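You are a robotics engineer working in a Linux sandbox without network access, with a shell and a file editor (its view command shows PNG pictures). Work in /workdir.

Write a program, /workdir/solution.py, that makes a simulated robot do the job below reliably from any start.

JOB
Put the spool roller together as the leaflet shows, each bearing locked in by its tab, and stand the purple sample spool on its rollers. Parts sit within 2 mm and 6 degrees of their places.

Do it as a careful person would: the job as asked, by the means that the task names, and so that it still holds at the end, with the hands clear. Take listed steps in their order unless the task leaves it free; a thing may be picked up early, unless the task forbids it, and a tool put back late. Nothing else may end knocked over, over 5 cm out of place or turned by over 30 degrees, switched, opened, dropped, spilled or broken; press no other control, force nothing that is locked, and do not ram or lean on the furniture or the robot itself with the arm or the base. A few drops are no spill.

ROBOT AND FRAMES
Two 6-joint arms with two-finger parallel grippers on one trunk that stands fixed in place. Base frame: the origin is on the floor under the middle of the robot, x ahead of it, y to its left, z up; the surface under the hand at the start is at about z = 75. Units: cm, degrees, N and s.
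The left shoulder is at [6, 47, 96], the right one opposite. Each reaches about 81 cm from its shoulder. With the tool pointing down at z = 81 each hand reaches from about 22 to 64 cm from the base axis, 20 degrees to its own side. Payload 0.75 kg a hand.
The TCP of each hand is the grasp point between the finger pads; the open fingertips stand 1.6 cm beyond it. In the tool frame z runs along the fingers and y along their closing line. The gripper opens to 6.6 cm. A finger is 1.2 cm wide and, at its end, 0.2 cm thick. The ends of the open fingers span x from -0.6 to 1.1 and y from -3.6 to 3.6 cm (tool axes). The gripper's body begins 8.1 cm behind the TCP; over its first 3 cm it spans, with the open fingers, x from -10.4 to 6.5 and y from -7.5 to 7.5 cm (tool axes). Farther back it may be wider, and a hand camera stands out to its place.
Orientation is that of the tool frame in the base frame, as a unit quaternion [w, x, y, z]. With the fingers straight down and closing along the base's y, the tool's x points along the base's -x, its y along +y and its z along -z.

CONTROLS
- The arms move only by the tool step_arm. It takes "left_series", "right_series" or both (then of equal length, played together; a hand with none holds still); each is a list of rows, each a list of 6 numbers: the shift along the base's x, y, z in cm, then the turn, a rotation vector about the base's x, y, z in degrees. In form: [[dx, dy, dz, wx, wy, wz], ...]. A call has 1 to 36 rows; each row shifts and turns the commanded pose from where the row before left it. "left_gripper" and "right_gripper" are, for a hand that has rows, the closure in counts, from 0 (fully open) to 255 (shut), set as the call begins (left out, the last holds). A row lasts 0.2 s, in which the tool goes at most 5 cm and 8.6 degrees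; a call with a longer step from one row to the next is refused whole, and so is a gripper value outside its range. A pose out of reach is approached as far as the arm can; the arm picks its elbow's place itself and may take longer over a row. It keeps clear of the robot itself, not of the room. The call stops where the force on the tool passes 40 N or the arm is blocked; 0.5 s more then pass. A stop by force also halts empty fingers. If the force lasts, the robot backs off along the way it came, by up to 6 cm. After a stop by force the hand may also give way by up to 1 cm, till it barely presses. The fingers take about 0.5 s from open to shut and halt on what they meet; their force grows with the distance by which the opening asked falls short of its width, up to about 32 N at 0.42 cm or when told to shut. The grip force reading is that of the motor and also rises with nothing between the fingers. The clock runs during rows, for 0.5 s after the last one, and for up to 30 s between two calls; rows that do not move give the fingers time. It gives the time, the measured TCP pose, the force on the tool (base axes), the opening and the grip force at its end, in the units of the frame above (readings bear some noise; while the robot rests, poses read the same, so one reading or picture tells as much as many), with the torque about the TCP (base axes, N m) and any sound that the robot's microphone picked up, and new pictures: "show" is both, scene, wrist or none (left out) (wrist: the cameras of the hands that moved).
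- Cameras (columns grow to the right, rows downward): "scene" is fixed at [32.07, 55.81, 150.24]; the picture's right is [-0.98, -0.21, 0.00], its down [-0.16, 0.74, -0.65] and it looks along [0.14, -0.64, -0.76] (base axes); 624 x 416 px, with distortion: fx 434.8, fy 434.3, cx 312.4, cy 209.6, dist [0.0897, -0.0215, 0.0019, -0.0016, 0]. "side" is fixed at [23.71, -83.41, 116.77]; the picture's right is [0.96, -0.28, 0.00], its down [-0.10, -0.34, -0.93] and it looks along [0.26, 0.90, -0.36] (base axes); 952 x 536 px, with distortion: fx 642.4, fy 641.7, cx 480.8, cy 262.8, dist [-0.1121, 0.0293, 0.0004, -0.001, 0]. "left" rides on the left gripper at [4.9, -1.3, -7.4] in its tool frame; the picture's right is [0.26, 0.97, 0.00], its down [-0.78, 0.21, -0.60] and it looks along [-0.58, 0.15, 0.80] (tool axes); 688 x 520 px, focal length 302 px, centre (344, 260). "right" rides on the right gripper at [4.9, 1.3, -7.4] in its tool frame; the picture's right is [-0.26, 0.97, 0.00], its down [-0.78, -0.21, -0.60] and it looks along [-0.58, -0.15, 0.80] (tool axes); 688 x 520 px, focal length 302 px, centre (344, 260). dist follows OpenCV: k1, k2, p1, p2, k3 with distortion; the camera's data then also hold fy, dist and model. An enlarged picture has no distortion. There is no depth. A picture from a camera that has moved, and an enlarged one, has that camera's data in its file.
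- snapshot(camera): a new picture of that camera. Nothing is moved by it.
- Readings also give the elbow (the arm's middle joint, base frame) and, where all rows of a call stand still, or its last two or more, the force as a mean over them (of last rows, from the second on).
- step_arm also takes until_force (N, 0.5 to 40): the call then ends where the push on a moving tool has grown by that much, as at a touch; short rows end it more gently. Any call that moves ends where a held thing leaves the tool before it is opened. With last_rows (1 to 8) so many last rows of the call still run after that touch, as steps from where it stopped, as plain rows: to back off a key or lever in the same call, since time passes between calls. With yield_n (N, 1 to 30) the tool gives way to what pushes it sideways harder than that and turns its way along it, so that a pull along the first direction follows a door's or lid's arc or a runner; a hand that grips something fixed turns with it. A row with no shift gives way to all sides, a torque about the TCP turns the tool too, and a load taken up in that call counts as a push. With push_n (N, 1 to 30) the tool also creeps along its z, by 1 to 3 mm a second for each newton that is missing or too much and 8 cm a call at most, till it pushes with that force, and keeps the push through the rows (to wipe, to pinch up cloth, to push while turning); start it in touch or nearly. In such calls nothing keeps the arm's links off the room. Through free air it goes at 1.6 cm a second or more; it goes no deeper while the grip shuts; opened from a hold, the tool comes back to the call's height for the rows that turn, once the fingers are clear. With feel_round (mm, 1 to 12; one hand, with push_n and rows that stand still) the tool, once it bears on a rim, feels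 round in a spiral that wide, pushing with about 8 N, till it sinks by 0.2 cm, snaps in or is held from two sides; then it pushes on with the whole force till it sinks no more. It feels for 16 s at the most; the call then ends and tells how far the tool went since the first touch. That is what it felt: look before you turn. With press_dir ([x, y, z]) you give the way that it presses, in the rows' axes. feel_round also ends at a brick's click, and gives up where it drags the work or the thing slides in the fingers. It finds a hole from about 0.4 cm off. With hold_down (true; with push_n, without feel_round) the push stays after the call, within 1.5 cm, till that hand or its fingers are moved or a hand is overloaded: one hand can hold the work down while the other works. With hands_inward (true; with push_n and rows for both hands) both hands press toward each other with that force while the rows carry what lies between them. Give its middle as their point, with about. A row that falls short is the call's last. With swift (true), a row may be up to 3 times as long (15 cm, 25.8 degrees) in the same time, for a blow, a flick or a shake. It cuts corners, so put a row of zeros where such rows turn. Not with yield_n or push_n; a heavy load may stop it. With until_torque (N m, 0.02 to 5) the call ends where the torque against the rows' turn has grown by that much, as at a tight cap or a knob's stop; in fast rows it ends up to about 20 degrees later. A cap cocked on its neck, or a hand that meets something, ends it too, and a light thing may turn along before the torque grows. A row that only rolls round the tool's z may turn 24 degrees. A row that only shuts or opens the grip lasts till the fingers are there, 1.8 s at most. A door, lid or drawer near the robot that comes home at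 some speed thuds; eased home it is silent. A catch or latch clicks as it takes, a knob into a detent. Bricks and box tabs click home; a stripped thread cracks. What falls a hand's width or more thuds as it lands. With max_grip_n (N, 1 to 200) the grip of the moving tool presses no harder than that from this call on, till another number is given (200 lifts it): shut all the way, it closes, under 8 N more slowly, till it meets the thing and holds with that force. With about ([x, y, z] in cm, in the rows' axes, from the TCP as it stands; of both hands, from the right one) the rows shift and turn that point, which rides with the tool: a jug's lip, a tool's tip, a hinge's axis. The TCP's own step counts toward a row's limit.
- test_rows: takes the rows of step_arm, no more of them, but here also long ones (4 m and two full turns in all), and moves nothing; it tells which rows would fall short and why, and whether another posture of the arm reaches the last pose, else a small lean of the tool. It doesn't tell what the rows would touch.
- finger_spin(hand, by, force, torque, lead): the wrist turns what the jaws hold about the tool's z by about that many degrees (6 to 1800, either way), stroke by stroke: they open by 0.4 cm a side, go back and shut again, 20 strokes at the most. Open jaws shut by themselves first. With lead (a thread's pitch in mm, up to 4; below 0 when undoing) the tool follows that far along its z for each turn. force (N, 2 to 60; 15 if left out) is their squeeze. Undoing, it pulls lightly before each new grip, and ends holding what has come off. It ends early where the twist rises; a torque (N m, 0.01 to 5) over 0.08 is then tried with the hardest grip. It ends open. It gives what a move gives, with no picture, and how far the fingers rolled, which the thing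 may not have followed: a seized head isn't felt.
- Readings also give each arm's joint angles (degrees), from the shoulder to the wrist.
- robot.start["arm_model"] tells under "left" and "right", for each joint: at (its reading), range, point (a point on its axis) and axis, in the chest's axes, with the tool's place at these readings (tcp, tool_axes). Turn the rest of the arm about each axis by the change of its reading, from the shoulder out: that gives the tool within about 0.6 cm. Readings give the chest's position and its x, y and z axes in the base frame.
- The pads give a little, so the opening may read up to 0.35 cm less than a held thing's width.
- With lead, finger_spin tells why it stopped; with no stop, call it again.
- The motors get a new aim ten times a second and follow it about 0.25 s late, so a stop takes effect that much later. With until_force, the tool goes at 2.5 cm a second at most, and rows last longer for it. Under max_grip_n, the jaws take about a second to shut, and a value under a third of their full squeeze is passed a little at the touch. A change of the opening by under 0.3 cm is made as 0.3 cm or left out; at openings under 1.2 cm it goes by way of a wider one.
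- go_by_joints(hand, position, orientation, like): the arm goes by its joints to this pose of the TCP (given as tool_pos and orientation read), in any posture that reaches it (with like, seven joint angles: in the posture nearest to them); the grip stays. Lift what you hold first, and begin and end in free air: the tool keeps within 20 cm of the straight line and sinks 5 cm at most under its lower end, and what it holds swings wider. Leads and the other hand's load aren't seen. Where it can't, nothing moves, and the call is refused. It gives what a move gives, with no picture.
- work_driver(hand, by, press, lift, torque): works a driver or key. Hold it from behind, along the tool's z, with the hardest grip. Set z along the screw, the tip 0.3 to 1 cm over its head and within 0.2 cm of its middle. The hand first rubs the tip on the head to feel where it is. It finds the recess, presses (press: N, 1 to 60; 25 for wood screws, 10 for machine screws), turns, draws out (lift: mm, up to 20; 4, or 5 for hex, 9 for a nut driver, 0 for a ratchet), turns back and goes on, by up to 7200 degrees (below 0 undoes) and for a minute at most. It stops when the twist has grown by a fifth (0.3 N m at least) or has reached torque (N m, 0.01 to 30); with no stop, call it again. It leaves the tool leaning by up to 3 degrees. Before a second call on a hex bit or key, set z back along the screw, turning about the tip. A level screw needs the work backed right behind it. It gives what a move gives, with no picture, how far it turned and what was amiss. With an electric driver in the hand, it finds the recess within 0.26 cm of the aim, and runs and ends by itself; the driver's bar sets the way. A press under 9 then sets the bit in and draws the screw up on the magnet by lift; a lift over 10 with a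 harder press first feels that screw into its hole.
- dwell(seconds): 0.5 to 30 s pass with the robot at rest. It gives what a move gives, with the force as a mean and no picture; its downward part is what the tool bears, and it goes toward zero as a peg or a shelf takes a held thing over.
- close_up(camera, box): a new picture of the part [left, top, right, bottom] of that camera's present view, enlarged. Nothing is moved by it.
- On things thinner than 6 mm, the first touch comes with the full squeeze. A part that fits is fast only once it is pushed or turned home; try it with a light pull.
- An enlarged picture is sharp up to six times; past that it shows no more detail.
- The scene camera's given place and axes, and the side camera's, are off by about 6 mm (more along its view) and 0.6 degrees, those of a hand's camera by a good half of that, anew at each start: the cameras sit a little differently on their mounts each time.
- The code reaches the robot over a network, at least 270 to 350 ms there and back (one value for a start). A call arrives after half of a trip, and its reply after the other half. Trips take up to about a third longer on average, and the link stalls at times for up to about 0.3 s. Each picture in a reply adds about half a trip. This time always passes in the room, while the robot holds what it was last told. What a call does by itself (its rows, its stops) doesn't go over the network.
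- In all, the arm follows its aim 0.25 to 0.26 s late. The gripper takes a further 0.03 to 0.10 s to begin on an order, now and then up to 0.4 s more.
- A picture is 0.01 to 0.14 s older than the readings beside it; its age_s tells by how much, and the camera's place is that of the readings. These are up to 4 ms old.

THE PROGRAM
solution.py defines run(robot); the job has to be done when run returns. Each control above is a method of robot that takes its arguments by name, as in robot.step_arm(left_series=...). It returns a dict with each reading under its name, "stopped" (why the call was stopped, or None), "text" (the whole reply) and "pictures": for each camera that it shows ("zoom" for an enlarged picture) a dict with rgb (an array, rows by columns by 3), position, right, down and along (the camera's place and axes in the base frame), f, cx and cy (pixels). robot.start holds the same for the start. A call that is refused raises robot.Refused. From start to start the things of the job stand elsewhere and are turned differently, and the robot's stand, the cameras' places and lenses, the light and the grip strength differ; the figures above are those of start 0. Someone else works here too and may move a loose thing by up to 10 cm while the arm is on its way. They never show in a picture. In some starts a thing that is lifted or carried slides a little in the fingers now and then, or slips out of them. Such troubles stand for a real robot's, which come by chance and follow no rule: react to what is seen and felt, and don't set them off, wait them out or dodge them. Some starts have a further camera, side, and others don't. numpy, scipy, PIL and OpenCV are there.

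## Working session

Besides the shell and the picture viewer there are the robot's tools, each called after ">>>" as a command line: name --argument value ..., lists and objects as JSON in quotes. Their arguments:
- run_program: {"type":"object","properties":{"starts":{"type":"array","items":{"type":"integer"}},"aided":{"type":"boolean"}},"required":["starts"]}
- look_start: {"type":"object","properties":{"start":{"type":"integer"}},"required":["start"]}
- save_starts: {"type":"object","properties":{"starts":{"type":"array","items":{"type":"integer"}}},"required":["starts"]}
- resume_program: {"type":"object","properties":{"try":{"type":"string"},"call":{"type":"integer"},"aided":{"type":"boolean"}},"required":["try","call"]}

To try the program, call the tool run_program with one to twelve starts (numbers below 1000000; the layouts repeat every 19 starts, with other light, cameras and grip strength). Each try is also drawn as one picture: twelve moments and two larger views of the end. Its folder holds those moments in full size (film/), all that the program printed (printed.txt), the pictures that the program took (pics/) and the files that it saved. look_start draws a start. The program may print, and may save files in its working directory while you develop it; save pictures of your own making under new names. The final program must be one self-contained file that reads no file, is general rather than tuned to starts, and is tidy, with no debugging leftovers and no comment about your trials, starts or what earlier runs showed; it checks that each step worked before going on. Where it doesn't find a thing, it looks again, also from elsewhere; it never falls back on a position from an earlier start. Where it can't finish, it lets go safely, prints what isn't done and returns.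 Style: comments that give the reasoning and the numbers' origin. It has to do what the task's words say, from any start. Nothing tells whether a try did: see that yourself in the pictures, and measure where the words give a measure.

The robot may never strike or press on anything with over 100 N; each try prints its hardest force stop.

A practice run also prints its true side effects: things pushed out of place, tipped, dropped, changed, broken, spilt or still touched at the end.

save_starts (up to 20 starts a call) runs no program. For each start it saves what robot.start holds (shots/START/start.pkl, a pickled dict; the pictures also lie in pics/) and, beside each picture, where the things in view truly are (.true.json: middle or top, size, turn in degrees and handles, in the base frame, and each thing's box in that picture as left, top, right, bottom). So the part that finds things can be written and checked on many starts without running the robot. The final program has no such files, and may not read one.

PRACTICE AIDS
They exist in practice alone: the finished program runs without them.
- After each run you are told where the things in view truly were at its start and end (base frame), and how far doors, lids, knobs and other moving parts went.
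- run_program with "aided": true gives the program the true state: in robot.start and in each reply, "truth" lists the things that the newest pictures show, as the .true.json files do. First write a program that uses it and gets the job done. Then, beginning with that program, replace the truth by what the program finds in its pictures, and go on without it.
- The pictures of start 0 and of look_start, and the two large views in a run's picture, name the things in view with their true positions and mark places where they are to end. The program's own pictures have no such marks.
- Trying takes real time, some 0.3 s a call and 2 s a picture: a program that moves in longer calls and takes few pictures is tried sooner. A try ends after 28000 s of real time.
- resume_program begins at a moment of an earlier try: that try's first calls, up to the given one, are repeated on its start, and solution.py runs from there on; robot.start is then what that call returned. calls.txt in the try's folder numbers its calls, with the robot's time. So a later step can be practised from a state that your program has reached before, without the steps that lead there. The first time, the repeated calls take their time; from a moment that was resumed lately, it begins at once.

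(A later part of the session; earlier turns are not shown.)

```bash
cd /workdir/dev; cat src/85_hands*
```

```text
class Hands(Bench):
    """Taking a part, carrying it and letting it go."""

    def loose(self, kind):
        return [thing for thing in self.all(kind) if thing.seat is None]

    def fetch(self, kind, goals):
        """Take a loose part of this kind so that it can be put at one of the goals; gives the arm."""
        for arm in self.arms:
            # An empty hand needs under 0.3 degrees; more means that the robot's aim has strayed from ours.
            if np.abs(arm.sag).max() > 0.45:
                arm.take_aim()
                arm.sag = np.zeros(6)
        for _ in range(6):
            if not self.loose(kind):
                self.survey()
            things = self.loose(kind)
            # One that lies where a part is to go would be in the way of the others.
            things = [thing for thing in things if any(norm(thing.centre - carry(T, kind.shape.centre))
                                                       < 2 * kind.shape.radius for T in goals)] or things
            plan, spot = best_plan(self, takes(self, things), goals), None
            if plan is None:
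                plan, spot = relay_plan(self, things, goals)
            if plan is None:
                self.find_again(things[0])
                raise Failed(f'no grasp suits the {kind.name}')
            plan = self.approach(plan, goals if spot is None else [spot])
            if plan:
                self.take(plan)
                if spot is None:
                    return plan.arm
                self.put_down(plan.arm, [spot])
        raise Failed(f'the {kind.name} does not come to lie handily')

    def approach(self, plan, goals):
        """Hover over the thing and look; gives the plan that suits what is seen there, or None."""
        arm, thing = plan.arm, plan.thing
        for _ in range(3):
            self.travel(arm, self.vantage(arm, back_off(thing.T @ plan.grasp.pose, HOVER), thing.shape, thing.T, 0.75, thing))
            if not self.look_round(arm, thing):
                before = thing.centre
                self.find_again(thing)
                if norm(thing.centre - before) > 0.6:
                    return None
            plan = best_plan(self, takes(self, [thing], [arm]), goals)
            if plan is None or norm(apart(thing.T @ plan.grasp.pose, arm.tool)[3:]) < 25:
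                break
        return plan

    def take(self, plan):
        _, arm, thing, grasp = plan
        T = thing.T @ grasp.pose
        thing.tried.append(T)
        if norm(arm.tool[:3, 3] - back_off(T, HOVER)[:3, 3]) > 2:
            self.travel(arm, back_off(T, HOVER))
        arm.grip(grasp.gap)
        arm.move(back_off(T, 2.2), speed=1.5)
        picture = arm.picture(thing.centre, thing.shape.radius + 0.8)
        others = self.blockers(arm, picture, thing)
        if (picture.coloured(thing.kind, thing.T, others, 1.0) < (0.1 if thing.kind.painted else 0.35)
                and picture.fit(thing.shape, thing.T, spread([0.1] * 3 + [1] * 3), others, 5)[2] < 0.8):
            raise Failed(f'the {thing.kind.name} is no longer there')
        for back in (1.0, 0):
            arm.move(back_off(T, back), speed=0.5, rest=1)
            arm.settle(back_off(T, back))
        if norm(carry(arm.tool, PAD) - carry(T, PAD)) > 0.35:
            raise Failed(f'the fingers do not get round the {thing.kind.name}')
        arm.grip(0)
        if abs(arm.gap + 0.08 - grasp.width) > 0.25:
            arm.grip(grasp.gap)
            raise Failed(f'the fingers shut to the wrong width for the {thing.kind.name}')
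        # The pads centre and square the part; what is off along them stays.
        x, _, z, _, turn, _ = apart(inv(T) @ arm.tool, np.eye(4))
        arm.take_up(thing, grasp, inv(grasp.pose @ pose((0, turn, 0), (x, 0, z))))
        arm.move(shifted(arm.tool, 2.5 * UP), speed=0.6, learn=0.6)

    def see_hold(self, arm):
        """Measure how the part sits in the fingers; gives False if it has slid."""
        kind, shape = arm.held.kind, arm.held.shape
        picture = arm.picture(carry(arm.tool @ arm.hold, shape.centre), shape.radius + 0.8)
        T0, pads = arm.tool @ arm.hold, arm.tool @ pose(at=PAD)
        others = arm.fingers() + self.bodies()
        # The camera looks along a tab and can't tell its turn or distance; those are known from when it was taken.
        play = np.array([2, 6, 2]) * (0.02 if kind is TAB else 1)

        def fit_from(turns, shifts):
            starts = [pads @ pose((0, turn, 0), (x, 0, z)) @ inv(pads) @ T0 for turn in turns for x, z in shifts]
            return picture.best_fit(kind, starts, [spread([0.2, 0.04, 0.2, *play], T0, pads)], others)

        fit = fit_from([0], [(0, 0)] + [(-0.15, 0), (0.15, 0)] * (kind is TAB))
        if kind is not TAB and not picture.shows(kind, fit[0], fit[2] + 0.04, others, 0):
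            slid = fit_from((0, -9, 9, -18, 18, -30, 30), ((0, 0), (-0.4, 0), (0.4, 0), (0, 0.5)))
            if picture.merit(kind, slid, others) > picture.merit(kind, fit, others) + 0.1:
                fit = slid
        T, info, share = fit
        least = 0.45 if kind is TAB or (kind is BEARING and picture.steely(T, others)) else 0.6
        if share < least or picture.coloured(kind, T, others, 1.0) < 0.3 * (not kind.painted):
            raise Failed(f'the {kind.name} does not show between the fingers')
        if kind is TAB:
            sight = np.r_[unit(pads[:3, 3] - picture.camera[:3, 3]), 0, 0, 0]
            info = blurred(info, np.outer(sight, sight) + spread([0.03] * 6))
        fused, misfit = fuse(T0, spread([0.08, 0.04, 0.08, *play * (1, 0.5, 1)], T0, pads), T, info)
        arm.hold = inv(arm.tool) @ (fused if misfit < 4 or kind is TAB else T)
        step = apart(arm.tool @ arm.hold, T0)
        return norm(step[:3]) < 0.5 and norm(step[3:]) < 8

    def bring(self, arm, goals, height):
        """Carry the held part to that height over the handiest of the goals; gives its index."""
        for _ in range(3):
            _, i, turn = best_stance(arm, arm.held.kind, goals, arm.grasp._replace(pose=inv(arm.hold)), self.bodies(), 1.4 * BARRED)
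            if i is None:
                raise Failed(f'the {arm.held.kind.name} sits badly in the fingers')
            arm.hold = arm.hold @ inv(turn)
            self.travel(arm, shifted(goals[i], height * UP) @ inv(arm.hold))
            if self.see_hold(arm):
                return i
        raise Failed(f'the {arm.held.kind.name} keeps sliding')

    def let_go(self, arm):
        """Ease off, open as far as there is room, and draw back: the hand strays by up to 4 mm as it starts."""
        thing = arm.held
        arm.unload()
        # A bearing is hardly pressed on, and a slip of the hand could pull it off its cradle.
        if thing.kind is not BEARING:
            arm.press(np.zeros(3))
        T, others = arm.tool, self.bodies()
        gaps = [arm.grasp.gap + more for more in (0, 0.6, 1.2) if arm.grasp.gap + more <= OPEN]
        arm.grip(max(gaps, key=lambda gap: 0.1 * gap + min(0.3, clearance(arm.fingers(T, gap), others))))
        arm.put_off()
        if thing.kind is BEARING:
            # Straight up, so that a finger that brushes it does not draw it off its cradle.
            arm.move(shifted(T, 2 * UP), speed=0.5, rest=0)
        arm.move(back_off(T, HOVER), speed=1.2)
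        arm.grip(OPEN)

    def lower(self, arm, T):
        """Set the held part down, with the tool at T."""
        thing = arm.held
        arm.move(shifted(T, 0.7 * UP), speed=1)
        arm.settle(shifted(T, 0.7 * UP))
        arm.glide(shifted(T, -0.25 * UP))
        self.let_go(arm)
        if not self.look(arm, thing, 1.2):
            self.find_again(thing)

    def put_down(self, arm, spots):
        self.lower(arm, spots[self.bring(arm, spots, 2.5)] @ inv(arm.hold))

    def put_aside(self, arm):
        """Lay the held part at a free spot: in a way in which it rests, or else just as it hangs."""
        spots = free_spots(self, arm.held)
        try:
            return self.put_down(arm, spots)
        except Failed:
            if not arm.held:
                raise
        others = self.bodies()
        for spot, R in itertools.product(spots, [arm.tool[:3, :3]] + [rot(yaw * UP) @ DOWN for yaw in range(0, 360, 45)]):
            low = min(carry(U, shape.skin)[:, 2].min() for shape, U in arm.fingers(pose(R)) + arm.load(pose(R)))
            middle, floor = carry(spot, arm.held.shape.centre), carry(spot, arm.held.shape.skin)[:, 2].min()
            T = pose(R, np.r_[(middle - carry(pose(R) @ arm.hold, arm.held.shape.centre))[:2], floor - low])
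            if arm.room(T) > 0 and clearance(arm.body(shifted(T, 0.5 * UP), arm.grasp.gap), others, 0.4) >= 0.4:
                self.travel(arm, shifted(T, 2.5 * UP))
                return self.lower(arm, T)
        raise Failed(f'there is no room to lay the {arm.held.kind.name} down')
```

```bash
cd /workdir/dev; cat src/90_job*
```

```text
RIMS = {FRAME: 0.9, ROLLER: 2.9, BEARING: 0.5, TAB: 2.2, GUIDE: 0.9, SPOOL: 0.44}
DITHER = [(0, 0)] * 3 + [*polygon(0, 0.07, 4), (0, 0), *polygon(0, 0.12, 6), (0, 0), *polygon(0, 0.18, 6)]
PUSH_WAY = rot((-48, 0, 0)) @ -UP
# A bearing is short for its width: pushed at its middle it tips over, and then binds like a drawer.
# So it is pushed low, and in rounds, as it comes free when the push lets up: (height, righting, force).
PUSH_ROUNDS = ((-0.3, 3, 1), (-0.45, 3, 2), (0, 0, 2), (-0.3, 0, 4))
STAND_BY = (4.5, 2.8)
PUSHES = [grasp_pose(np.array([0, 0.45, -0.11]), m * np.cross(X, PUSH_WAY), PUSH_WAY, 0) for m in (1, -1)]


class Pusher:
    """One hand's shut fingertips before a bearing. Places are where the bearing's middle would be if it touched them."""

    def __init__(self, arm, place, base):
        self.arm, self.axis = arm, base @ place.T @ pose(at=-CRADLE_Y * Y)
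        self.stance = min(PUSHES, key=lambda P: strain(arm, self.axis @ P))
        self.out, self.trim, self.spot = place.out, np.zeros(3), np.zeros(3)
        self.proud = -(inv(place.T) @ place.thing.seat)[:3, 1] * (1, 0, 1)

    def choose_spot(self, height, righting):
        """Push at that height, and toward the side of a canted bearing that stands proud; cradle and rails set the limits."""
        self.spot = np.clip(height * UP + righting * self.proud, (-0.2, 0, -0.45), (0.2, 0, 0.5))

    def tool(self, out, up=0.0):
        return self.axis @ pose(at=self.spot + self.trim + (0, out, up)) @ self.stance

    @property
    def tip(self):
        return (inv(self.axis) @ self.arm.tool @ inv(self.stance))[:3, 3]


def push(pushers, step, force):
    """Move both tips in by step, and press with force besides; gives their mean distance from the frames' middles."""
    play({p.arm: p.arm.pressing(p.tool(p.tip[1] - step), -force * p.axis[:3, 1]) for p in pushers})
    for p in pushers:
        p.trim -= (p.tip - p.spot) * (0.6, 0, 0.5)
    return np.mean([p.tip[1] for p in pushers])


class Job(Hands):
    """Building the spool roller."""

    def __init__(self, robot):
        super().__init__(robot)
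        self.foot = Place(BASE, np.eye(4), [])
        self.groups = leaflet(self.foot)

    @property
    def base(self):
        return self.foot.thing

    def built(self):
        return [thing for thing in self.things if thing.seat is not None]

    def set_base(self, T):
        for thing in self.built():
            thing.T = T @ thing.seat

    def place_base(self):
        if self.missing([BASE]):
            self.survey()
        base, = self.all(BASE)
        (x, y), (u, v) = (tray[:2, 3] for tray in self.trays)
        middle = (max(min(x, u) - 3.4, 34), (y + v) / 2 - np.clip((y + v) / 2, -1.5, 1.5), TABLE)
        goals = [pose((0, 0, turn), middle) for turn in ((0, 180) if middle[0] < 42 else (0,))]

        def handy():
            return any(norm(step[:3]) < 3 and abs(step[5]) < 15 for step in (apart(goal, base.T) for goal in goals))

        if self.holder() or not handy():
            self.put_down(self.holder() or self.fetch(BASE, goals), goals)
        if not handy():
            raise Failed('the base does not stand where both arms can work at it')
        self.foot.thing, base.seat = base, np.eye(4)

    def holder(self):
        return next((arm for arm in self.arms if arm.held), None)

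    def facing(self, thing):
        """The arm on a built-in part's side of the base, which can look into the housings there."""
        return self.left if thing.centre[1] > self.base.centre[1] else self.right

    def see_assembly(self, arm, anchors, reach=1.2, turns=(0, -4, 4)):
        """Find what is built so far, and then the anchors alone; gives whether both show."""
        built = self.built()
        whole = joined(FRAME if len(built) > 1 else BASE, [(t.shape, t.seat) for t in built])
        part = joined(anchors[0].kind, [(place.thing.shape, place.thing.seat) for place in anchors])
        picture = arm.picture(carry(self.base.T, part.shape.centre), part.shape.radius + reach)
        guesses = [about(self.base.centre, (0, 0, turn)) @ level(self.base.T, TABLE) for turn in turns]
        T, _, share = picture.match(whole, guesses, reach, self.blockers(arm, picture, *built), 2)
        if share < 0.6:
            return False
        self.set_base(T)
        # The base lies flat, but a frame sways in its slot.
        start, sway = (level(T, T[2, 3]), 0.2) if part.name == 'base' else (T, 2)
        T, info, share = picture.best_fit(part, [start], [spread([0.2, 0.2, 0.2, sway, sway, 2])],
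                                          self.blockers(arm, picture, *(place.thing for place in anchors)))
        if share < 0.6:
            return False
        self.set_base(fuse(level(T, TABLE), spread([1, 1, 0.08, 1, 1, 5]), T, info)[0])
        return True

    def locate(self, arm, anchors):
        """See the assembly from where the arm is, or from beside that if the load is in the way."""
        here, things = arm.tool, [place.thing for place in anchors]
        T = self.vantage(arm, here, Group([(t.shape, t.seat) for t in things]), self.base.T, 0.4, *things)
        if norm(T[:3, 3] - here[:3, 3]) > 1:
            self.travel(arm, T, alone=False)
        if self.see_assembly(arm, anchors):
            return
        for turn, arm in itertools.product((10, 170, 80, -70), sorted(self.arms, key=lambda arm: bool(arm.held))):
            if self.view(arm, self.base.centre, arm.sight(self.base.centre, turn, 20), 36):
                if self.see_assembly(arm, [self.foot], 12, range(0, 360, 8)):
                    raise Failed('the base has been moved')
        raise Failed('the base is not to be found')

    def tool_for(self, arm, place, *by, motion=np.eye(4)):
        """The tool's pose that has the held part so far from its place, in the place's axes."""
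        return self.base.T @ place.T @ pose(at=by) @ motion @ inv(arm.hold)

    def offset(self, arm, place):
        return (inv(self.base.T @ place.T) @ arm.tool @ arm.hold)[:3, 3]

    def line_up(self, arm, place):
        """See where the place is now, and hover over it."""
        self.locate(arm, place.anchors)
        T = self.tool_for(arm, place, 0, 0, RIMS[place.kind] + 2)
        if norm(T[:3, 3] - arm.tool[:3, 3]) > 1:
            self.travel(arm, T)

    def aim_anew(self, arm, place):
        arm.move(self.tool_for(arm, place, 0, 0, RIMS[place.kind] + 2), speed=1)
        if not self.see_hold(arm):
            raise Failed(f'the {place.kind.name} has slid')
        self.line_up(arm, place)

    def lean_on(self, arm, place, T, force):
        """Go to the tool pose T, and push on from there with a force in the place's axes."""
        play({arm: arm.pressing(T, (self.base.T @ place.T)[:3, :3] @ force, 5)})

    def peck(self, arm, place):
        """Lower the part on its place till it sinks past the rim."""
        rim, trim, doubt = RIMS[place.kind], np.zeros(2), 0
        for dither in DITHER:
            if doubt >= 4:
                self.aim_anew(arm, place)
                doubt = 0
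            x, y = dither - trim
            arm.move(self.tool_for(arm, place, x, y, rim + 0.8), speed=1, rest=1)
            arm.glide(self.tool_for(arm, place, x, y, rim + 0.1))
            miss = self.offset(arm, place)[:2] - dither
            if norm(miss) > 0.6:
                raise Failed(f'the {place.kind.name} is held off its place')
            trim += 0.6 * miss
            if norm(miss) > 0.15:
                continue
            arm.glide(self.tool_for(arm, place, x, y, rim - 0.55))
            if self.offset(arm, place)[2] > rim - 0.28:
                arm.press(-5 * UP)
            sunk = rim - self.offset(arm, place)[2]
            if sunk > 0.28:
                return self.seat(arm, place)
            # A part that has sunk with one end only may have turned in the fingers.
            doubt += 4 if sunk > 0.15 else 1
        raise Failed(f'the {place.kind.name} does not go in')

    def tilt_in(self, arm, place):
        """One flange goes in first and is laid against its frame; that leaves room for the other."""
        def tool(side, up, tilt, y):
            return self.tool_for(arm, place, 0, y * side, up, motion=about((0, -3 * side, 0), (tilt * side, 0, 0)))

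        side = min((1, -1), key=lambda side: strain(arm, tool(side, 2.1, 12, 0)))
        arm.move(tool(side, 3.3, 12, 0.15))
        arm.settle(tool(side, 3.3, 12, 0.15), carry(arm.hold, (0, -3 * side, -1.3)))
        for step in ((2.1, 12, 0.15), (2.05, 12, -0.2), (1.9, 0, -0.15), (1.0, 0, -0.05)):
            arm.glide(tool(side, *step))
        if self.offset(arm, place)[2] > 2.3:
            raise Failed('the roller does not go in')
        self.seat(arm, place)

    def cradle(self, arm, place):
        """Set the bearing on its cradle, as far in as the rails let the fingers.

        It goes in just above the cradle and then straight down: dragged, it would turn in the fingers.
        """
        tips = np.vstack([finger_sections(side)[0] for side in (-1, 1)])
        inmost = CRADLE_Y + carry(inv(arm.hold), tips)[:, 1].min()
        wanted = np.array([0, np.clip(RAILS_Y + 0.13 - inmost, 0.02, 0.1)])
        arm.move(self.tool_for(arm, place, 0, 0.6, 2.2), rest=1)
        arm.move(self.tool_for(arm, place, 0, 0.5, 0.8), speed=0.8)
        x, y = wanted
        for slack in (0.07, 0.09, 0.11, 0.13, 0.15):
            arm.glide(self.tool_for(arm, place, x, y, 0.45))
            arm.settle(self.tool_for(arm, place, x, y, 0.45))
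            self.lean_on(arm, place, self.tool_for(arm, place, x, y, 0), -0.5 * UP)
            *miss, z = self.offset(arm, place) - (*wanted, 0)
            if z > 0.1:
                self.lean_on(arm, place, self.tool_for(arm, place, x, y, 0), -1.2 * UP)
                *miss, z = self.offset(arm, place) - (*wanted, 0)
            if abs(miss[0]) < 0.3 and -0.2 < miss[1] < slack and z < 2 * slack:
                return
            x, y = np.clip((x, y) - 0.5 * np.array(miss), wanted - 0.2, wanted + 0.2)
        raise Failed('the bearing does not lie in its cradle')

    def corner_in(self, arm, place):
        """One corner of the blade dips in first and finds the frame's face and its post; then the other follows.

        The channel is only 0.5 mm wider and 0.6 mm thicker than the blade, less than the joints scatter.
        """
        def tool(side, x, y, dip, tilt, swing=0.0):
            """The first corner so far toward its post, out and under the rim; the other one raised and swung out."""
            turn = np.array([0, tilt, -swing]) * side
            return self.tool_for(arm, place, x * side, y, RIMS[TAB] - dip, motion=about((1.5 * side, 0, 0), turn))

        def corner():
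            tab = inv(self.base.T @ place.T) @ arm.tool @ arm.hold
            return carry(tab, (1.5 * side, 0, 0)) * (side, 1, 1) - (1.5, 0, RIMS[TAB])

        side = min((1, -1), key=lambda side: strain(arm, tool(side, 0, 0, 0, 18)))
        # How far the tab hangs out of the fingers shows by a touch on top of the frame.
        arm.move(tool(side, -0.4, -TAB_Y, -0.9, 18), speed=1.5)
        arm.settle(tool(side, -0.4, -TAB_Y, -0.9, 18))
        arm.glide(tool(side, -0.4, -TAB_Y, 0.35, 18))
        arm.hold = inv(arm.tool) @ shifted(arm.tool @ arm.hold, -np.clip(corner()[2], -0.2, 0.6) * UP)
        arm.glide(tool(side, -0.4, -TAB_Y, -0.6, 18), tool(side, -0.75, 0.45, -0.6, 18), speed=0.6)
        arm.settle(tool(side, -0.75, 0.45, -0.6, 18), carry(arm.hold, (1.5 * side, 0, 0)))
        arm.glide(tool(side, -0.75, 0.45, 0.55, 18), speed=0.35)
        # The frame sways in its slot, by up to 4 mm at the top, before it stops the blade.
        face = 0.3
        for count in range(6):
            self.lean_on(arm, place, tool(side, -0.75, face - 0.18, 0.55, 18), -0.4 * Y)
            before, face = face, corner()[1]
            # Friction in the joints can feel like the face, so a stop well short of it has to be repeated.
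            if face > before - 0.08 and (face < 0.1 or count > 1):
                break
        if not -0.75 < face < 0.35 or corner()[2] > -0.25:
            raise Failed('the tab does not find the face of the frame')
        # 1 N holds the blade to its post; twice that would push the base along.
        hug = np.array([0.9 * side, -0.4, 0])
        self.lean_on(arm, place, tool(side, -0.15, face, 0.55, 18), hug)
        # The second corner clears its post from a tilt of 10 degrees on, if swung from 1 degree in to 2 out.
        for swing in (0.7, 3, -1.5, 5):
            for x, dip, tilt in ((-0.08, 0.42, 10), (-0.03, 0.42, 5), (-0.03, 0.85, 3.5)):
                self.lean_on(arm, place, tool(side, x, face, dip, tilt, swing), hug)
            if corner()[2] < -0.42:
                break
        else:
            raise Failed('the tab does not go in')
        self.lean_on(arm, place, tool(side, 0, face + 0.05, 1.1, 0, swing / 2), -UP)
        if corner()[2] > -0.75:
            # It stands on the bearing, 5 mm under the rim: lift it, and go down along the rails' lips instead.
            for dip, down in ((0.3, 0), (1.1, 1)):
                self.lean_on(arm, place, tool(side, 0, face + 0.3, dip, 0), (0, 0.6, -down))
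        self.seat(arm, place)
        if corner()[1] > face + 0.5:
            raise Failed('the tab is not between its rails')

    def seat(self, arm, place):
        """Go down to the seat in steps too short to build up much force, and rock the part if it binds."""
        x, y, top = self.offset(arm, place)
        for z in np.linspace(top, -0.2, 1 + math.ceil(abs(top + 0.2) / 0.8))[1:]:
            arm.glide(self.tool_for(arm, place, x, y, z), speed=0.35)
            if self.offset(arm, place)[2] > z + 0.45:
                break
        for x, y in ((0, 0), (1, 0), (-1, 0), (0, 1), (0, -1), (0, 0)):
            if self.offset(arm, place)[2] < 0.15:
                return
            arm.press(self.base.T[:3, :3] @ (1.5 * x, 1.5 * y, -6))
        if self.offset(arm, place)[2] > (0.4 if place.kind is TAB else 0.25):
            raise Failed(f'the {place.kind.name} does not go down')

    def build_in(self, group):
        """Put one more part of this group at its place."""
        free, kind = [place for place in group if not place.thing], group[0].kind
        goals = [self.base.T @ place.T for place in free]
        arm = self.holder() or self.fetch(kind, goals)
        place, thing = free[self.bring(arm, goals, RIMS[kind] + 2)], arm.held
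        self.line_up(arm, place)
        {ROLLER: self.tilt_in, BEARING: self.cradle, TAB: self.corner_in}.get(kind, self.peck)(arm, place)
        self.let_go(arm)
        place.thing, thing.seat = thing, place.T
        self.inspect(arm, place)

    def sits(self, arm, place):
        """Whether a picture shows the part at its place, or None if it shows too little of it.

        A bearing may be anywhere along its cradle, and canted. The spool has play between the
        rollers' flanges, but leans only where it stands on one of them.
        """
        thing, kind, T0 = place.thing, place.kind, self.base.T @ place.T
        picture = arm.picture(thing.centre, thing.shape.radius + 1.1)
        others = self.blockers(arm, picture, thing)
        starts, play, cant = [np.eye(4)], 0.08, 2
        if kind is BEARING:
            ways = [(y, 0, 0) for y in np.arange(BEARING_Y, 1.9, 0.27)] + [(0.5, *turn) for turn in polygon(0, 13, 8)]
            starts, play, cant = [pose((x, 0, z), (y - CRADLE_Y) * Y) for y, x, z in ways], 2, 20
        elif kind is SPOOL:
            starts, play, cant = [pose(at=y * Y) for y in (-0.2, 0, 0.2)], 0.15, 0.6
        fit = picture.best_fit(kind, [T0 @ T for T in starts], [spread([0.05, 0.1, 0.05, 3, 3, 3], T0)], others)

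        def believed(view):
            # In the shade an empty housing is as red as a seal, and has a round edge too.
            return picture.shows(kind, fit[0], fit[2], others, view) and (kind is not BEARING or picture.steely(fit[0], others))

        if kind is BEARING and not believed(0):
            slumped = [T0 @ pose((x, 0, z)) for x in (-20, 10, 25, 40) for z in (-25, 0, 25)]
            fit = max(fit, picture.match(kind, slumped, 0.8, others), key=lambda fit: picture.merit(kind, fit, others))
        T, misfit = fuse(T0, spread([0.08, play, 0.08, cant, cant, cant], T0), *fit[:2])
        if misfit > 4 or not believed(0.3):
            return None if picture.in_view(kind.shape, fit[0], others) < 0.36 else False
        if kind is BEARING:
            thing.seat = inv(self.base.T) @ T
            self.set_base(self.base.T)
        return True

    def inspect(self, arm, place):
        """Check that a part sits at its place, from other sides too if need be; else note where it is."""
        thing, doubts = place.thing, 0
        for turn in (None, -40, 10, -80):
            if turn is None:
                view, hiding = View(arm.tool @ arm.mount), arm.fingers() + self.bodies(thing)
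                if norm(view.camera[:3, 3] - thing.centre) > 30 or view.in_view(thing.shape, thing.T, hiding) < 0.25:
                    continue
            else:
                arm = self.facing(thing)
                if not self.view(arm, thing.centre, arm.sight(thing.centre, turn, 38), 14 + 2 * thing.shape.radius):
                    continue
            self.locate(arm, place.anchors)
            verdict = self.sits(arm, place)
            if verdict:
                return
            doubts += verdict is False
        if doubts:
            place.thing, thing.seat = None, None
            if not self.look(arm, thing, 1.5):
                self.find_again(thing)
            raise Failed(f'the {thing.kind.name} does not sit right')

    def stand_by(self, pushers):
        """Bring each hand before the bearing on its side; the nearer one first, as it is in the other's way."""
        for p in sorted(pushers, key=lambda p: norm((p.arm.tool[:3, 3] - self.base.centre)[:2])):
            self.travel(p.arm, p.tool(*STAND_BY), alone=False)

    def push_home(self, pair):
        """Push two facing bearings in with both hands at once, so that the base stays where it is."""
        pair, pushers = sorted(pair, key=lambda place: -place.thing.centre[1]), []
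        self.stand_by([Pusher(arm, place, self.base.T) for arm, place in zip(self.arms, pair)])
        for arm, place in zip(self.arms, pair):
            self.inspect(arm, place)
            pushers.append(Pusher(arm, place, self.base.T))
        self.stand_by(pushers)
        for p in pushers:
            p.choose_spot(*PUSH_ROUNDS[0][:2])
            p.arm.move(p.tool(p.out + 1.6, 1.0), gap=0, rest=3)
            p.arm.move(p.tool(p.out + 0.6), speed=1)
            p.arm.settle(p.tool(p.out + 0.6))
        for height, righting, force in PUSH_ROUNDS:
            least, idle = math.inf, 0
            for p in pushers:
                p.choose_spot(height, righting)
            while idle < 2:
                out = push(pushers, 0.3 if 1.2 < least < math.inf else 0.14, force if idle else 0.3)
                least, idle = min(least, out), idle + 1 if out > least - 0.04 else 0
            push(pushers, -0.3, 0)
            if least < BEARING_Y - 0.03:
                break
        for p in pushers:
            p.arm.glide(p.tool(max(1.5, p.tip[1] + 0.5), 0.4), speed=0.5)
            p.arm.move(p.tool(*STAND_BY))
            p.arm.grip(OPEN)
        # The push squeezes the frames too, which may shift the other pair.
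        self.inspect_bearings()
        if not all(place.home for place in pair):
            raise Failed('a bearing does not go home')

    def inspect_bearings(self):
        for place in itertools.chain(*self.groups):
            if place.kind is BEARING and place.thing:
                self.inspect(self.facing(place.thing), place)

    def get_ready(self):
        for arm in self.arms:
            arm.take_aim()
        for arm in self.arms:
            self.park(arm)
        self.calibrate()
        self.survey()

    def next_step(self):
        """The first thing in the leaflet's order that is not done, as a function, or None."""
        if not self.trays:
            return self.get_ready
        if not self.base:
            return self.place_base
        for group in self.groups:
            if not all(place.thing for place in group):
                return functools.partial(self.build_in, group)
            if not all(place.home for place in group):
                return functools.partial(self.push_home, group)
        return None

    def recover(self, failures):
        """Draw back from where a step failed, and see to a part that is lost or won't go in."""
        for arm in self.arms:
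            thing, T = arm.held, arm.tool
            if thing and arm.gap < arm.grasp.width / 2:
                arm.put_off()
                thing.T = thing.kind.settled(thing.T, self.floor(thing.centre, thing.kind))
                arm.move(shifted(T, 3 * UP), speed=1)
                self.find_again(thing)
            elif T[2, 3] < TABLE + 9 or clearance(arm.body(T, arm.gap), self.bodies()) < 1:
                arm.move(shifted(T, 3 * UP) if thing else back_off(T, 4), speed=1)
        if self.holder() and failures % 3 == 0:
            kind = self.holder().held.kind
            self.put_aside(self.holder())
            if kind is TAB and failures:
                # A bearing that has crept out would bar the tab's way.
                self.inspect_bearings()

    def work(self):
        """Do step after step; one that fails is taken up again from what is seen then."""
        in_a_row = 0
        for _ in range(30):
            try:
                if in_a_row:
                    self.recover(in_a_row)
                while step := self.next_step():
                    step()
                    in_a_row = 0
                return
            except Exception as trouble:
                print('Trying again:', trouble)
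                in_a_row += 1
                if in_a_row > 9:
                    return

    def leave(self):
        """Lay down what a hand still holds, and take both hands out of the way."""
        for _ in range(3):
            try:
                if self.next_step():
                    self.recover(0)
                for arm in sorted(self.arms, key=lambda arm: abs(arm.tool[1, 3])):
                    self.park(arm)
                return
            except Exception as trouble:
                print('While drawing back:', trouble)

    def undone(self):
        places = [self.foot, *itertools.chain(*self.groups)]
        return collections.Counter(place.kind.name for place in places if not (place.thing and place.home))


def run(robot):
    job = Job(robot)
    job.work()
    job.leave()
    if job.undone():
        print('Not in place:', ', '.join(f'{count} x {name}' for name, count in job.undone().items()))
    else:
        print('The spool roller is put together, and the spool stands on its rollers.')
```

```bash
cd /workdir/dev; cat dev.py full.py dbg.py quiet.py ld.py off.py fn.sh cp.py build.sh sm.py | head -330
```

```text
# ---- dev helpers
import traceback,os,sys
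class Proxy:
    def __init__(s,robot): s.r=robot; s.start=robot.start; s.Refused=robot.Refused; s.n=0; s.t=0; s.pics=0
    def __getattr__(s,k):
        f=getattr(s.r,k)
        def g(**a):
            s.n+=1; r=f(**a); s.t=r.get('t',s.t); s.pics+=k in('snapshot','close_up')
            snd=[l for l in r.get('text','').split('\n') if any(w in l.lower() for w in ('click','sound','hear','thud','snap'))]
            if snd and k=='step_arm': print('   SOUND',s.n,snd)
            if r.get('stopped'): print('   STOPPED',s.n,r['stopped'])
            for l in r.get('text','').split('\n'):
                if 'out of reach' in l: print('   SHORT',s.n,l[:170])
            return r
        return g
KINDS={k.name:k for k in PARTS}
NP=[0]; LAST={}; JOB=[]
def keep(name,pic,items=(),others=(),raw=False):
    NP[0]+=1; n=f'p{NP[0]:03d}_{name}'
    cv2.imwrite(n+'.jpg',draw(pic,items,others),[1,85])
    if raw: cv2.imwrite(n+'.png',pic.rgb[:,:,::-1]); pickle.dump(dict(f=pic.f,cx=pic.centre[0],cy=pic.centre[1],camera=pic.camera,fingers=[T for _,T in pic.fingers],T=[T for _,T in items]),open(n+'.pkl','wb'))
    return n
def places(b): return [b.foot]+[p for g in b.groups for p in g]
def checkpoint(b,name=''):
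    ix=lambda t: b.things.index(t) if t in b.things else None
    pickle.dump(dict(n=b.robot.n,arms=[dict(errors=a.errors,aim=a.aim,sag=a.sag,esag=a.empty_sag,drawn=a.drawn_mount,held=ix(a.held),hold=a.hold,grasp=a.grasp and tuple(a.grasp),q=a.q,gap=a.gap) for a in b.arms],
        things=[(t.kind.name,t.T,t.seat) for t in b.things],trays=b.trays,places=[ix(p.thing) for p in places(b)]),open(f'cp_{b.robot.n}.pkl','wb'))
    print('== CP',b.robot.n,name,'t %.0f cpu %.0f pics %d'%(b.robot.t,time.process_time(),b.robot.pics))
def restore(cls,robot,path):
    d=pickle.load(open(path,'rb')); robot.n=d['n']
    pics={a:dict(right=(1,0,0),down=(0,1,0),along=(0,0,1),position=(0,0,0)) for a in('left','right')}
    st=dict(robot.start,pictures=pics)
    for a,s in zip(('left','right'),d['arms']):
        for k,v in (('_orientation',(0,0,1,0)),('_tool_pos',(35,0,100)),('_finger_gap',s.get('gap',OPEN)),('_contact_force',(0,0,0))): st.setdefault(a+k,v)
    robot.start=st; b=cls(robot)
    b.things=[Thing(KINDS[k],T) for k,T,c in d['things']]; b.trays=d['trays']
    b.walls.append((CLUTTER, pose(at=(max(tray[0, 3] for tray in b.trays), 0, 0))))
    for t,x in zip(b.things,d['things']): t.seat=x[2]
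    for p,i in zip(places(b),d.get('places',[])):
        if i is not None:
            p.thing=b.things[i]
    for a,s in zip(b.arms,d['arms']):
        a.drawn_mount=s['drawn']; a.set_errors(s['errors']); a.aim=s['aim']; a.sag=s['sag']; a.empty_sag=s.get('esag',s['sag']); a.hold=s['hold']; a.held=None if s['held'] is None else b.things[s['held']]; a.q=s['q']
        a.grasp=s.get('grasp') and Grasp(*s['grasp'])
    return b
def wrap(cls,name,after=None,before=None):
    f=getattr(cls,name)
    def g(self,*a,**k):
        if before: before(self,*a,**k)
        try: r=f(self,*a,**k)
        except Failed:
            if after and name in('see_hold','inspect'): after(self,'FAIL',*a,**k)
            raise
        if after: after(self,r,*a,**k)
        return r
    setattr(cls,name,g)
def _bf(pic,r,kind,starts,cov,others):
    if len(starts)==28: LAST['alt']=(round(r[2],2),round(pic.merit(kind,r,others),2)); return
    LAST['alt']=''; LAST.update(prev=LAST.get('share',0),pic=pic,kind=kind,shape=kind.shape,T=r[0],share=r[2],others=others,start=starts[-1])
wrap(Picture,'best_fit',_bf)
def last(name,raw=False):
    L=LAST; return 'sp %.2f sh %.2f vw %.2f col %.2f '%(L['pic'].spill(L['kind'],L['T'],L['others']),L['share'],L['pic'].in_view(L['shape'],L['T'],L['others']),L['pic'].coloured(L['kind'],L['T'],L['others']))+keep(name,L['pic'],[(L['shape'],L['T'])],L['others'],raw)
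lean=lambda T: round(angle(T[:3,2],-UP))
wrap(Bench,'recognise',lambda b,r,arm,kind,*a: print('  recognise',arm.name,kind.name,'YES' if r else 'no',carry(LAST['T'],kind.shape.centre),last('rec_'+kind.name+('_y' if r else '_n'))))
wrap(Bench,'scan',lambda b,r,arm,target,*a: print('  scan',arm.name,target,'t %.0f cpu %.0f'%(b.robot.t,time.process_time()),[k.name for k in b.missing()]))
wrap(Calibration,'solve',lambda c,r: print('  cal',c.views[-1][0].name,c.views[-1][2],'mis %.1f max %.1f'%(r[-1],r.max())))
wrap(Bench,'view',lambda b,r,arm,target,way,d: r or print('  no view',arm.name,target,way,d))
wrap(Bench,'look',lambda b,r,arm,thing,reach,picture=None: (picture is None) and print('  look',thing.kind.name,r,thing.centre,apart(thing.T,LAST['was']),last('look_'+thing.kind.name)),lambda b,arm,thing,*a: LAST.update(was=thing.T))
wrap(Bench,'find_again',None,lambda b,t: print('  FIND AGAIN',t.kind.name,t.centre))
wrap(Hands,'take',lambda b,r,p: print('  took gap %.2f'%p.arm.gap,'miss',apart(inv(p.arm.hold),p.grasp.pose)),lambda b,p: print(' take',b.robot.n,p.arm.name,p.thing.kind.name,'cost %.1f w %.2f gap %.2f lean'%(p.cost,p.grasp.width,p.grasp.gap),lean(p.thing.T@p.grasp.pose),p.thing.centre))
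wrap(Hands,'see_hold',lambda b,r,arm: print('  hold',b.robot.n,r,apart(arm.hold,LAST['hold']),'raw',apart(inv(arm.tool)@LAST['T'],LAST['hold']),'lean',lean(arm.tool),LAST['alt'],last('hold')),lambda b,arm: LAST.update(hold=arm.hold))
wrap(Hands,'put_down',None,lambda b,arm,spots: print(' put_down',b.robot.n,arm.held.kind.name,spots[0][:3,3]))
wrap(Job,'see_assembly',lambda b,r,arm,*a: print('  assembly',b.robot.n,arm.name,bool(r),apart(b.base.T,LAST['base']),'z %.2f'%b.base.T[2,3],'whole %.2f'%LAST['prev'],last('asm')),lambda b,*a: LAST.update(base=b.base.T))
def _full(b,arm,place): return apart(inv(b.base.T@place.T)@arm.tool@arm.hold,np.eye(4))
CUR={}
wrap(Arm,'take_aim',None,lambda a: print('  take_aim',a.robot.n,a.name,'q',a.q,'slack',a.aim-a.q-a.droop(a.q),'sag',a.sag))
wrap(Arm,'grip',lambda a,r,gap: gap==0 and print('  shut %.2f'%a.gap))
wrap(Job,'seat',None,lambda b,*a: print('  seat',b.robot.n))
for _n in ('peck','tilt_in','cradle','corner_in'): wrap(Job,_n,lambda b,*a: CUR.clear(),(lambda n: lambda b,arm,place: (CUR.update(b=b,place=place),print(' ',n,b.robot.n)))(_n))
def _after(tag): return lambda arm,*a,**k: CUR and arm.held and print('    ',tag,arm.robot.n,_full(CUR['b'],arm,CUR['place']),'F',np.round(arm.force,1))
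wrap(Arm,'glide',_after('glide')); wrap(Arm,'press',_after('press')); wrap(Job,'lean_on',lambda b,r,arm,*a: _after('lean ')(arm))
wrap(Job,'recover',None,lambda b,n: (CUR.clear(),print('  recover',b.robot.n,[(round(a.gap,2),apart(inv(LAST['G'])@a.tool,np.eye(4))) for a in b.arms if a is LAST.get('taker')])))
wrap(Hands,'take',None,lambda b,p: LAST.update(G=p.thing.T@p.grasp.pose,taker=p.arm))
def _col(pic,r,kind,T,others=(),unseen=0.0):
    if unseen and sys._getframe(2).f_code.co_name=='take': print('  last look %.2f'%r,keep('lastlook',pic,[(kind.shape,T)],others))
wrap(Picture,'coloured',_col)
wrap(Job,'sits',lambda b,r,arm,place: print('  sits',b.robot.n,arm.name,place.kind.name,r,apart(inv(b.base.T@place.T)@LAST['T'],np.eye(4)),'out %.2f'%place.out if place.kind is BEARING else '',last('sits')))
_push=push
def push(ps,step,force):
    r=_push(ps,step,force); print('     push',step,force,'-> %.2f'%r,*[p.tip for p in ps],*[np.round(p.arm.force,1) for p in ps]); return r
wrap(Job,'next_step',lambda b,r: checkpoint(b,r and (r.__name__ if not hasattr(r,'func') else r.func.__name__+' '+r.args[0][0].kind.name)))
def finish(b,f):
    try: f()
    except BaseException: print(traceback.format_exc())
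    NF[0]=-99; b.leave(); print('undone',dict(b.undone()))
    print('END t %.0f cpu %.0f calls %d pics %d'%(b.robot.t,time.process_time(),b.robot.n,b.robot.pics),'built',len(b.built()))
NF=[0]
def _abort(b,n):
    NF[0]+=1
    if NF[0]>0 and (NF[0]>9 or n>6 or b.robot.t>2600): raise KeyboardInterrupt('dev abort')
wrap(Job,'recover',None,_abort)
_p2=print
def print(*a):
    _p2(*a)
    if a and a[0] in ('Trying again:','While drawing back:') and not isinstance(a[1],(Failed,Stopped)): _p2(traceback.format_exc())
def run(robot):
    b=Job(Proxy(robot))
    finish(b,b.work)
import pickle, time
np.set_printoptions(precision=2, suppress=True, linewidth=170)
def draw(pic,items,others=(),im=None,col=(0,255,0)):
    if im is None: im=np.uint8((pic.rgb[:,:,::-1]/255.)**.75*255).copy()
    for shape,T in items:
        P,u,n=pic.outline(shape,T,others)
        for p,m in zip(u-0.5,n):
            t=np.array([m[1],-m[0]])*1.2
            cv2.line(im,tuple(np.int32((p-t)*16)),tuple(np.int32((p+t)*16)),col,1,cv2.LINE_AA,4)
    return im
_log=open('log.txt','a',buffering=1)
_print=print
def print(*a): _print(*a,file=_log)
import sys,json,glob; sys.path.insert(0,'/workdir/dev')
exec(open('/workdir/dev/lib.py').read()); exec(open('/workdir/dev/dbg.py').read())
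_src=open('/workdir/dev/dev.py').read(); exec(_src[:_src.index('def wrap')])
START=pickle.load(open('/workdir/shots/0/start.pkl','rb'))
class R: start=START; n=0; Refused=KeyError
def load(run,cp): return restore(Job,R(),f'/workdir/runs/{run}/cp_{cp}.pkl')
def pic(arm,run,n,gap=None):
    p,=glob.glob(f'/workdir/runs/{run}/pics/{n}_*.json'); raw=json.load(open(p)); raw['rgb']=cv2.imread(p[:-4]+'png')[:,:,::-1].copy()
    arm.q=arm.solve(camera_pose(raw)@inv(arm.drawn_mount))
    if gap: arm.gap=gap
    return Picture(raw,arm.tool@arm.mount,arm.fingers()+arm.load(arm.tool))
def picno(run,n):
    k=sum(1 for l in open(f'/workdir/runs/{run}/calls.txt') if l.split()[0].isdigit() and int(l.split()[0])<=n and l.split()[-1] in('close_up','snapshot'))
    return sorted((f.split('/')[-1].split('_')[0] for f in glob.glob(f'/workdir/runs/{run}/pics/*.json') if '/000_' not in f),key=int)[k-1]
# offline planner check on the survey checkpoints
import sys,pickle,glob,time; sys.path.insert(0,'/workdir/dev')
from lib import *
np.set_printoptions(precision=1,suppress=True,linewidth=170)
KINDS={k.name:k for k in PARTS}
START=pickle.load(open('/workdir/shots/0/start.pkl','rb'))
class R: start=START
def load(path,cls=Bench):
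    d=pickle.load(open(path,'rb')); b=cls(R())
    b.things=[Thing(KINDS[k],T) for k,T,c in d['things']]; b.trays=d['trays']
    b.walls.append((CLUTTER, pose(at=(max(tray[0, 3] for tray in b.trays), 0, 0))))
    for a,s in zip(b.arms,d['arms']): a.drawn_mount=s['drawn']; a.set_errors(s['errors']); a.q=s['q']
    return b
CPS={int(p.split('start')[1].split('/')[0])%19:p for p in sorted(glob.glob('/workdir/runs/01[67]*/cp_survey.pkl'))}
def rehearse(b,T):
    base=b.all(BASE)[0]; base.T=T; out=[]
    for st in leaflet(Place(BASE,np.eye(4),[])):
        for _ in st:
            free=[p for p in st if not p.thing]; kind=st[0].kind; loose=[t for t in b.all(kind) if t.seat is None]
            goals=[T@p.T for p in free]; pl=best_plan(b,takes(b,loose),goals)
            if pl is None:
                t0=time.time(); pl,spot=relay_plan(b,loose,goals)
                if pl:
                    out.append('[relay %s %.1f w%.1f lean %d to %s %ds]'%(pl.arm.name[0],pl.cost,pl.grasp.width,angle((pl.thing.T@pl.grasp.pose)[:3,2],-UP),spot[:2,3],time.time()-t0)); pl.thing.T=spot; pl=best_plan(b,takes(b,[pl.thing]),goals)
            if pl is None:
                th,p=loose[0],free[0]; out.append(kind.name[:2]+':NONE')
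            else:
                th=pl.thing; c,i,turn=best_stance(pl.arm,kind,goals,pl.grasp,b.bodies(th)); p=free[i]
                out.append('%s%s%.0f(%d/%d)'%(kind.name[:2],pl.arm.name[0].upper(),pl.cost,angle((th.T@pl.grasp.pose)[:3,2],-UP),angle((goals[i]@turn@pl.grasp.pose)[:3,2],-UP)))
            p.thing=th; th.seat=p.T; th.T=T@p.T
    return ' '.join(out)
if __name__=='__main__':
  for l in map(int,sys.argv[1:]) if sys.argv[1:] else sorted(CPS):
    b=load(CPS[l]); t=time.time(); base=b.all(BASE)[0]
    mid=(b.trays[0][:3,3]+b.trays[1][:3,3])/2; x=min(t[0,3] for t in b.trays)-3.4
    goals=[pose((0,0,h),(max(x,34),mid[1]-np.clip(mid[1],-1.5,1.5),TABLE)) for h in (0,)]
    pl=best_plan(b,takes(b,[base]),goals) or relay_plan(b,[base],goals); print(l,'base',base.T[:2,3],round(heading(base.T)),'->',goals[0][:2,3],(pl.arm.name,round(pl.cost,1),round(angle(pl.grasp.pose[:3,2],-UP))) if isinstance(pl,Plan) else ('relay',pl[0] and (pl[0].cost,pl[1][:2,3],heading(pl[1]))))
    print('   ',rehearse(b,goals[0]),'%.0fs'%(time.time()-t),flush=True)
sh_ () 
{ 
    awk -v a="== CP $2 " -v b="== CP $3 " 'index($0,b)==1{exit} index($0,a)==1{f=1} f' $1/log.txt | sed 's/  */ /g; s/\[ /[/g' | cut -c1-175
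}
import pickle,sys
from lib import *
np.set_printoptions(precision=2,suppress=True,linewidth=170)
KINDS={k.name:k for k in PARTS}
d=pickle.load(open(sys.argv[1],'rb'))
for k,T,s in d['things']:
    if len(sys.argv)<3 or k in sys.argv[2:]: print(k,carry(T,KINDS[k].shape.centre),'up',T[2,:3],'built' if s is not None else '')
print([ (t[:3,3],round(heading(t),1)) for t in d['trays']])
#!/bin/sh
# usage: build.sh [dev tail files]
cd /workdir/dev; cat src/*.py > lib.py; cat lib.py "$@" > ../solution.py
import sys,re,glob
for d in sorted(sum((glob.glob('/workdir/runs/'+a+'*') for a in sys.argv[1:]),[])):
    out=[];pk=0;t0=None
    for l in open(d+'/log.txt'):
        if l.startswith('== CP'):
            w=l.split(); nm=w[4][:2] if w[3]=='build_in' else w[3][:4]
            out.append(('/%d'%pk if pk else '')+' %s@%s'%(nm,w[2])); pk=0
        elif l.startswith('Trying'): out.append(' [!'+l[14:].strip().replace('the ','')+']')
        elif l.startswith(' put_down'): out.append(' pd')
        elif 'FIND AGAIN' in l: out.append(' FA')
        elif 'STOPPED' in l: out.append(' STOP')
        elif l.startswith('END'): out.append('\n   '+l.strip())
        elif re.match(r'\S*(Error|Failed|Stopped|Refused)',l): out.append('\n   '+l.strip())
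        elif l.startswith('     glide'): pk+=1
    print(d.split('/')[-1],''.join(out))
```

```bash
cd /workdir/runs; . ../dev/fn.sh; ls | tail -14; sh_ 034_start117 600 800 | cut -c1-220 | head -120
```

```text
032_start102
033_start104
034_start112
034_start113
034_start114
034_start115
034_start116
034_start117
034_start118
034_start119
034_start120
034_start121
034_start123
034_start128
```

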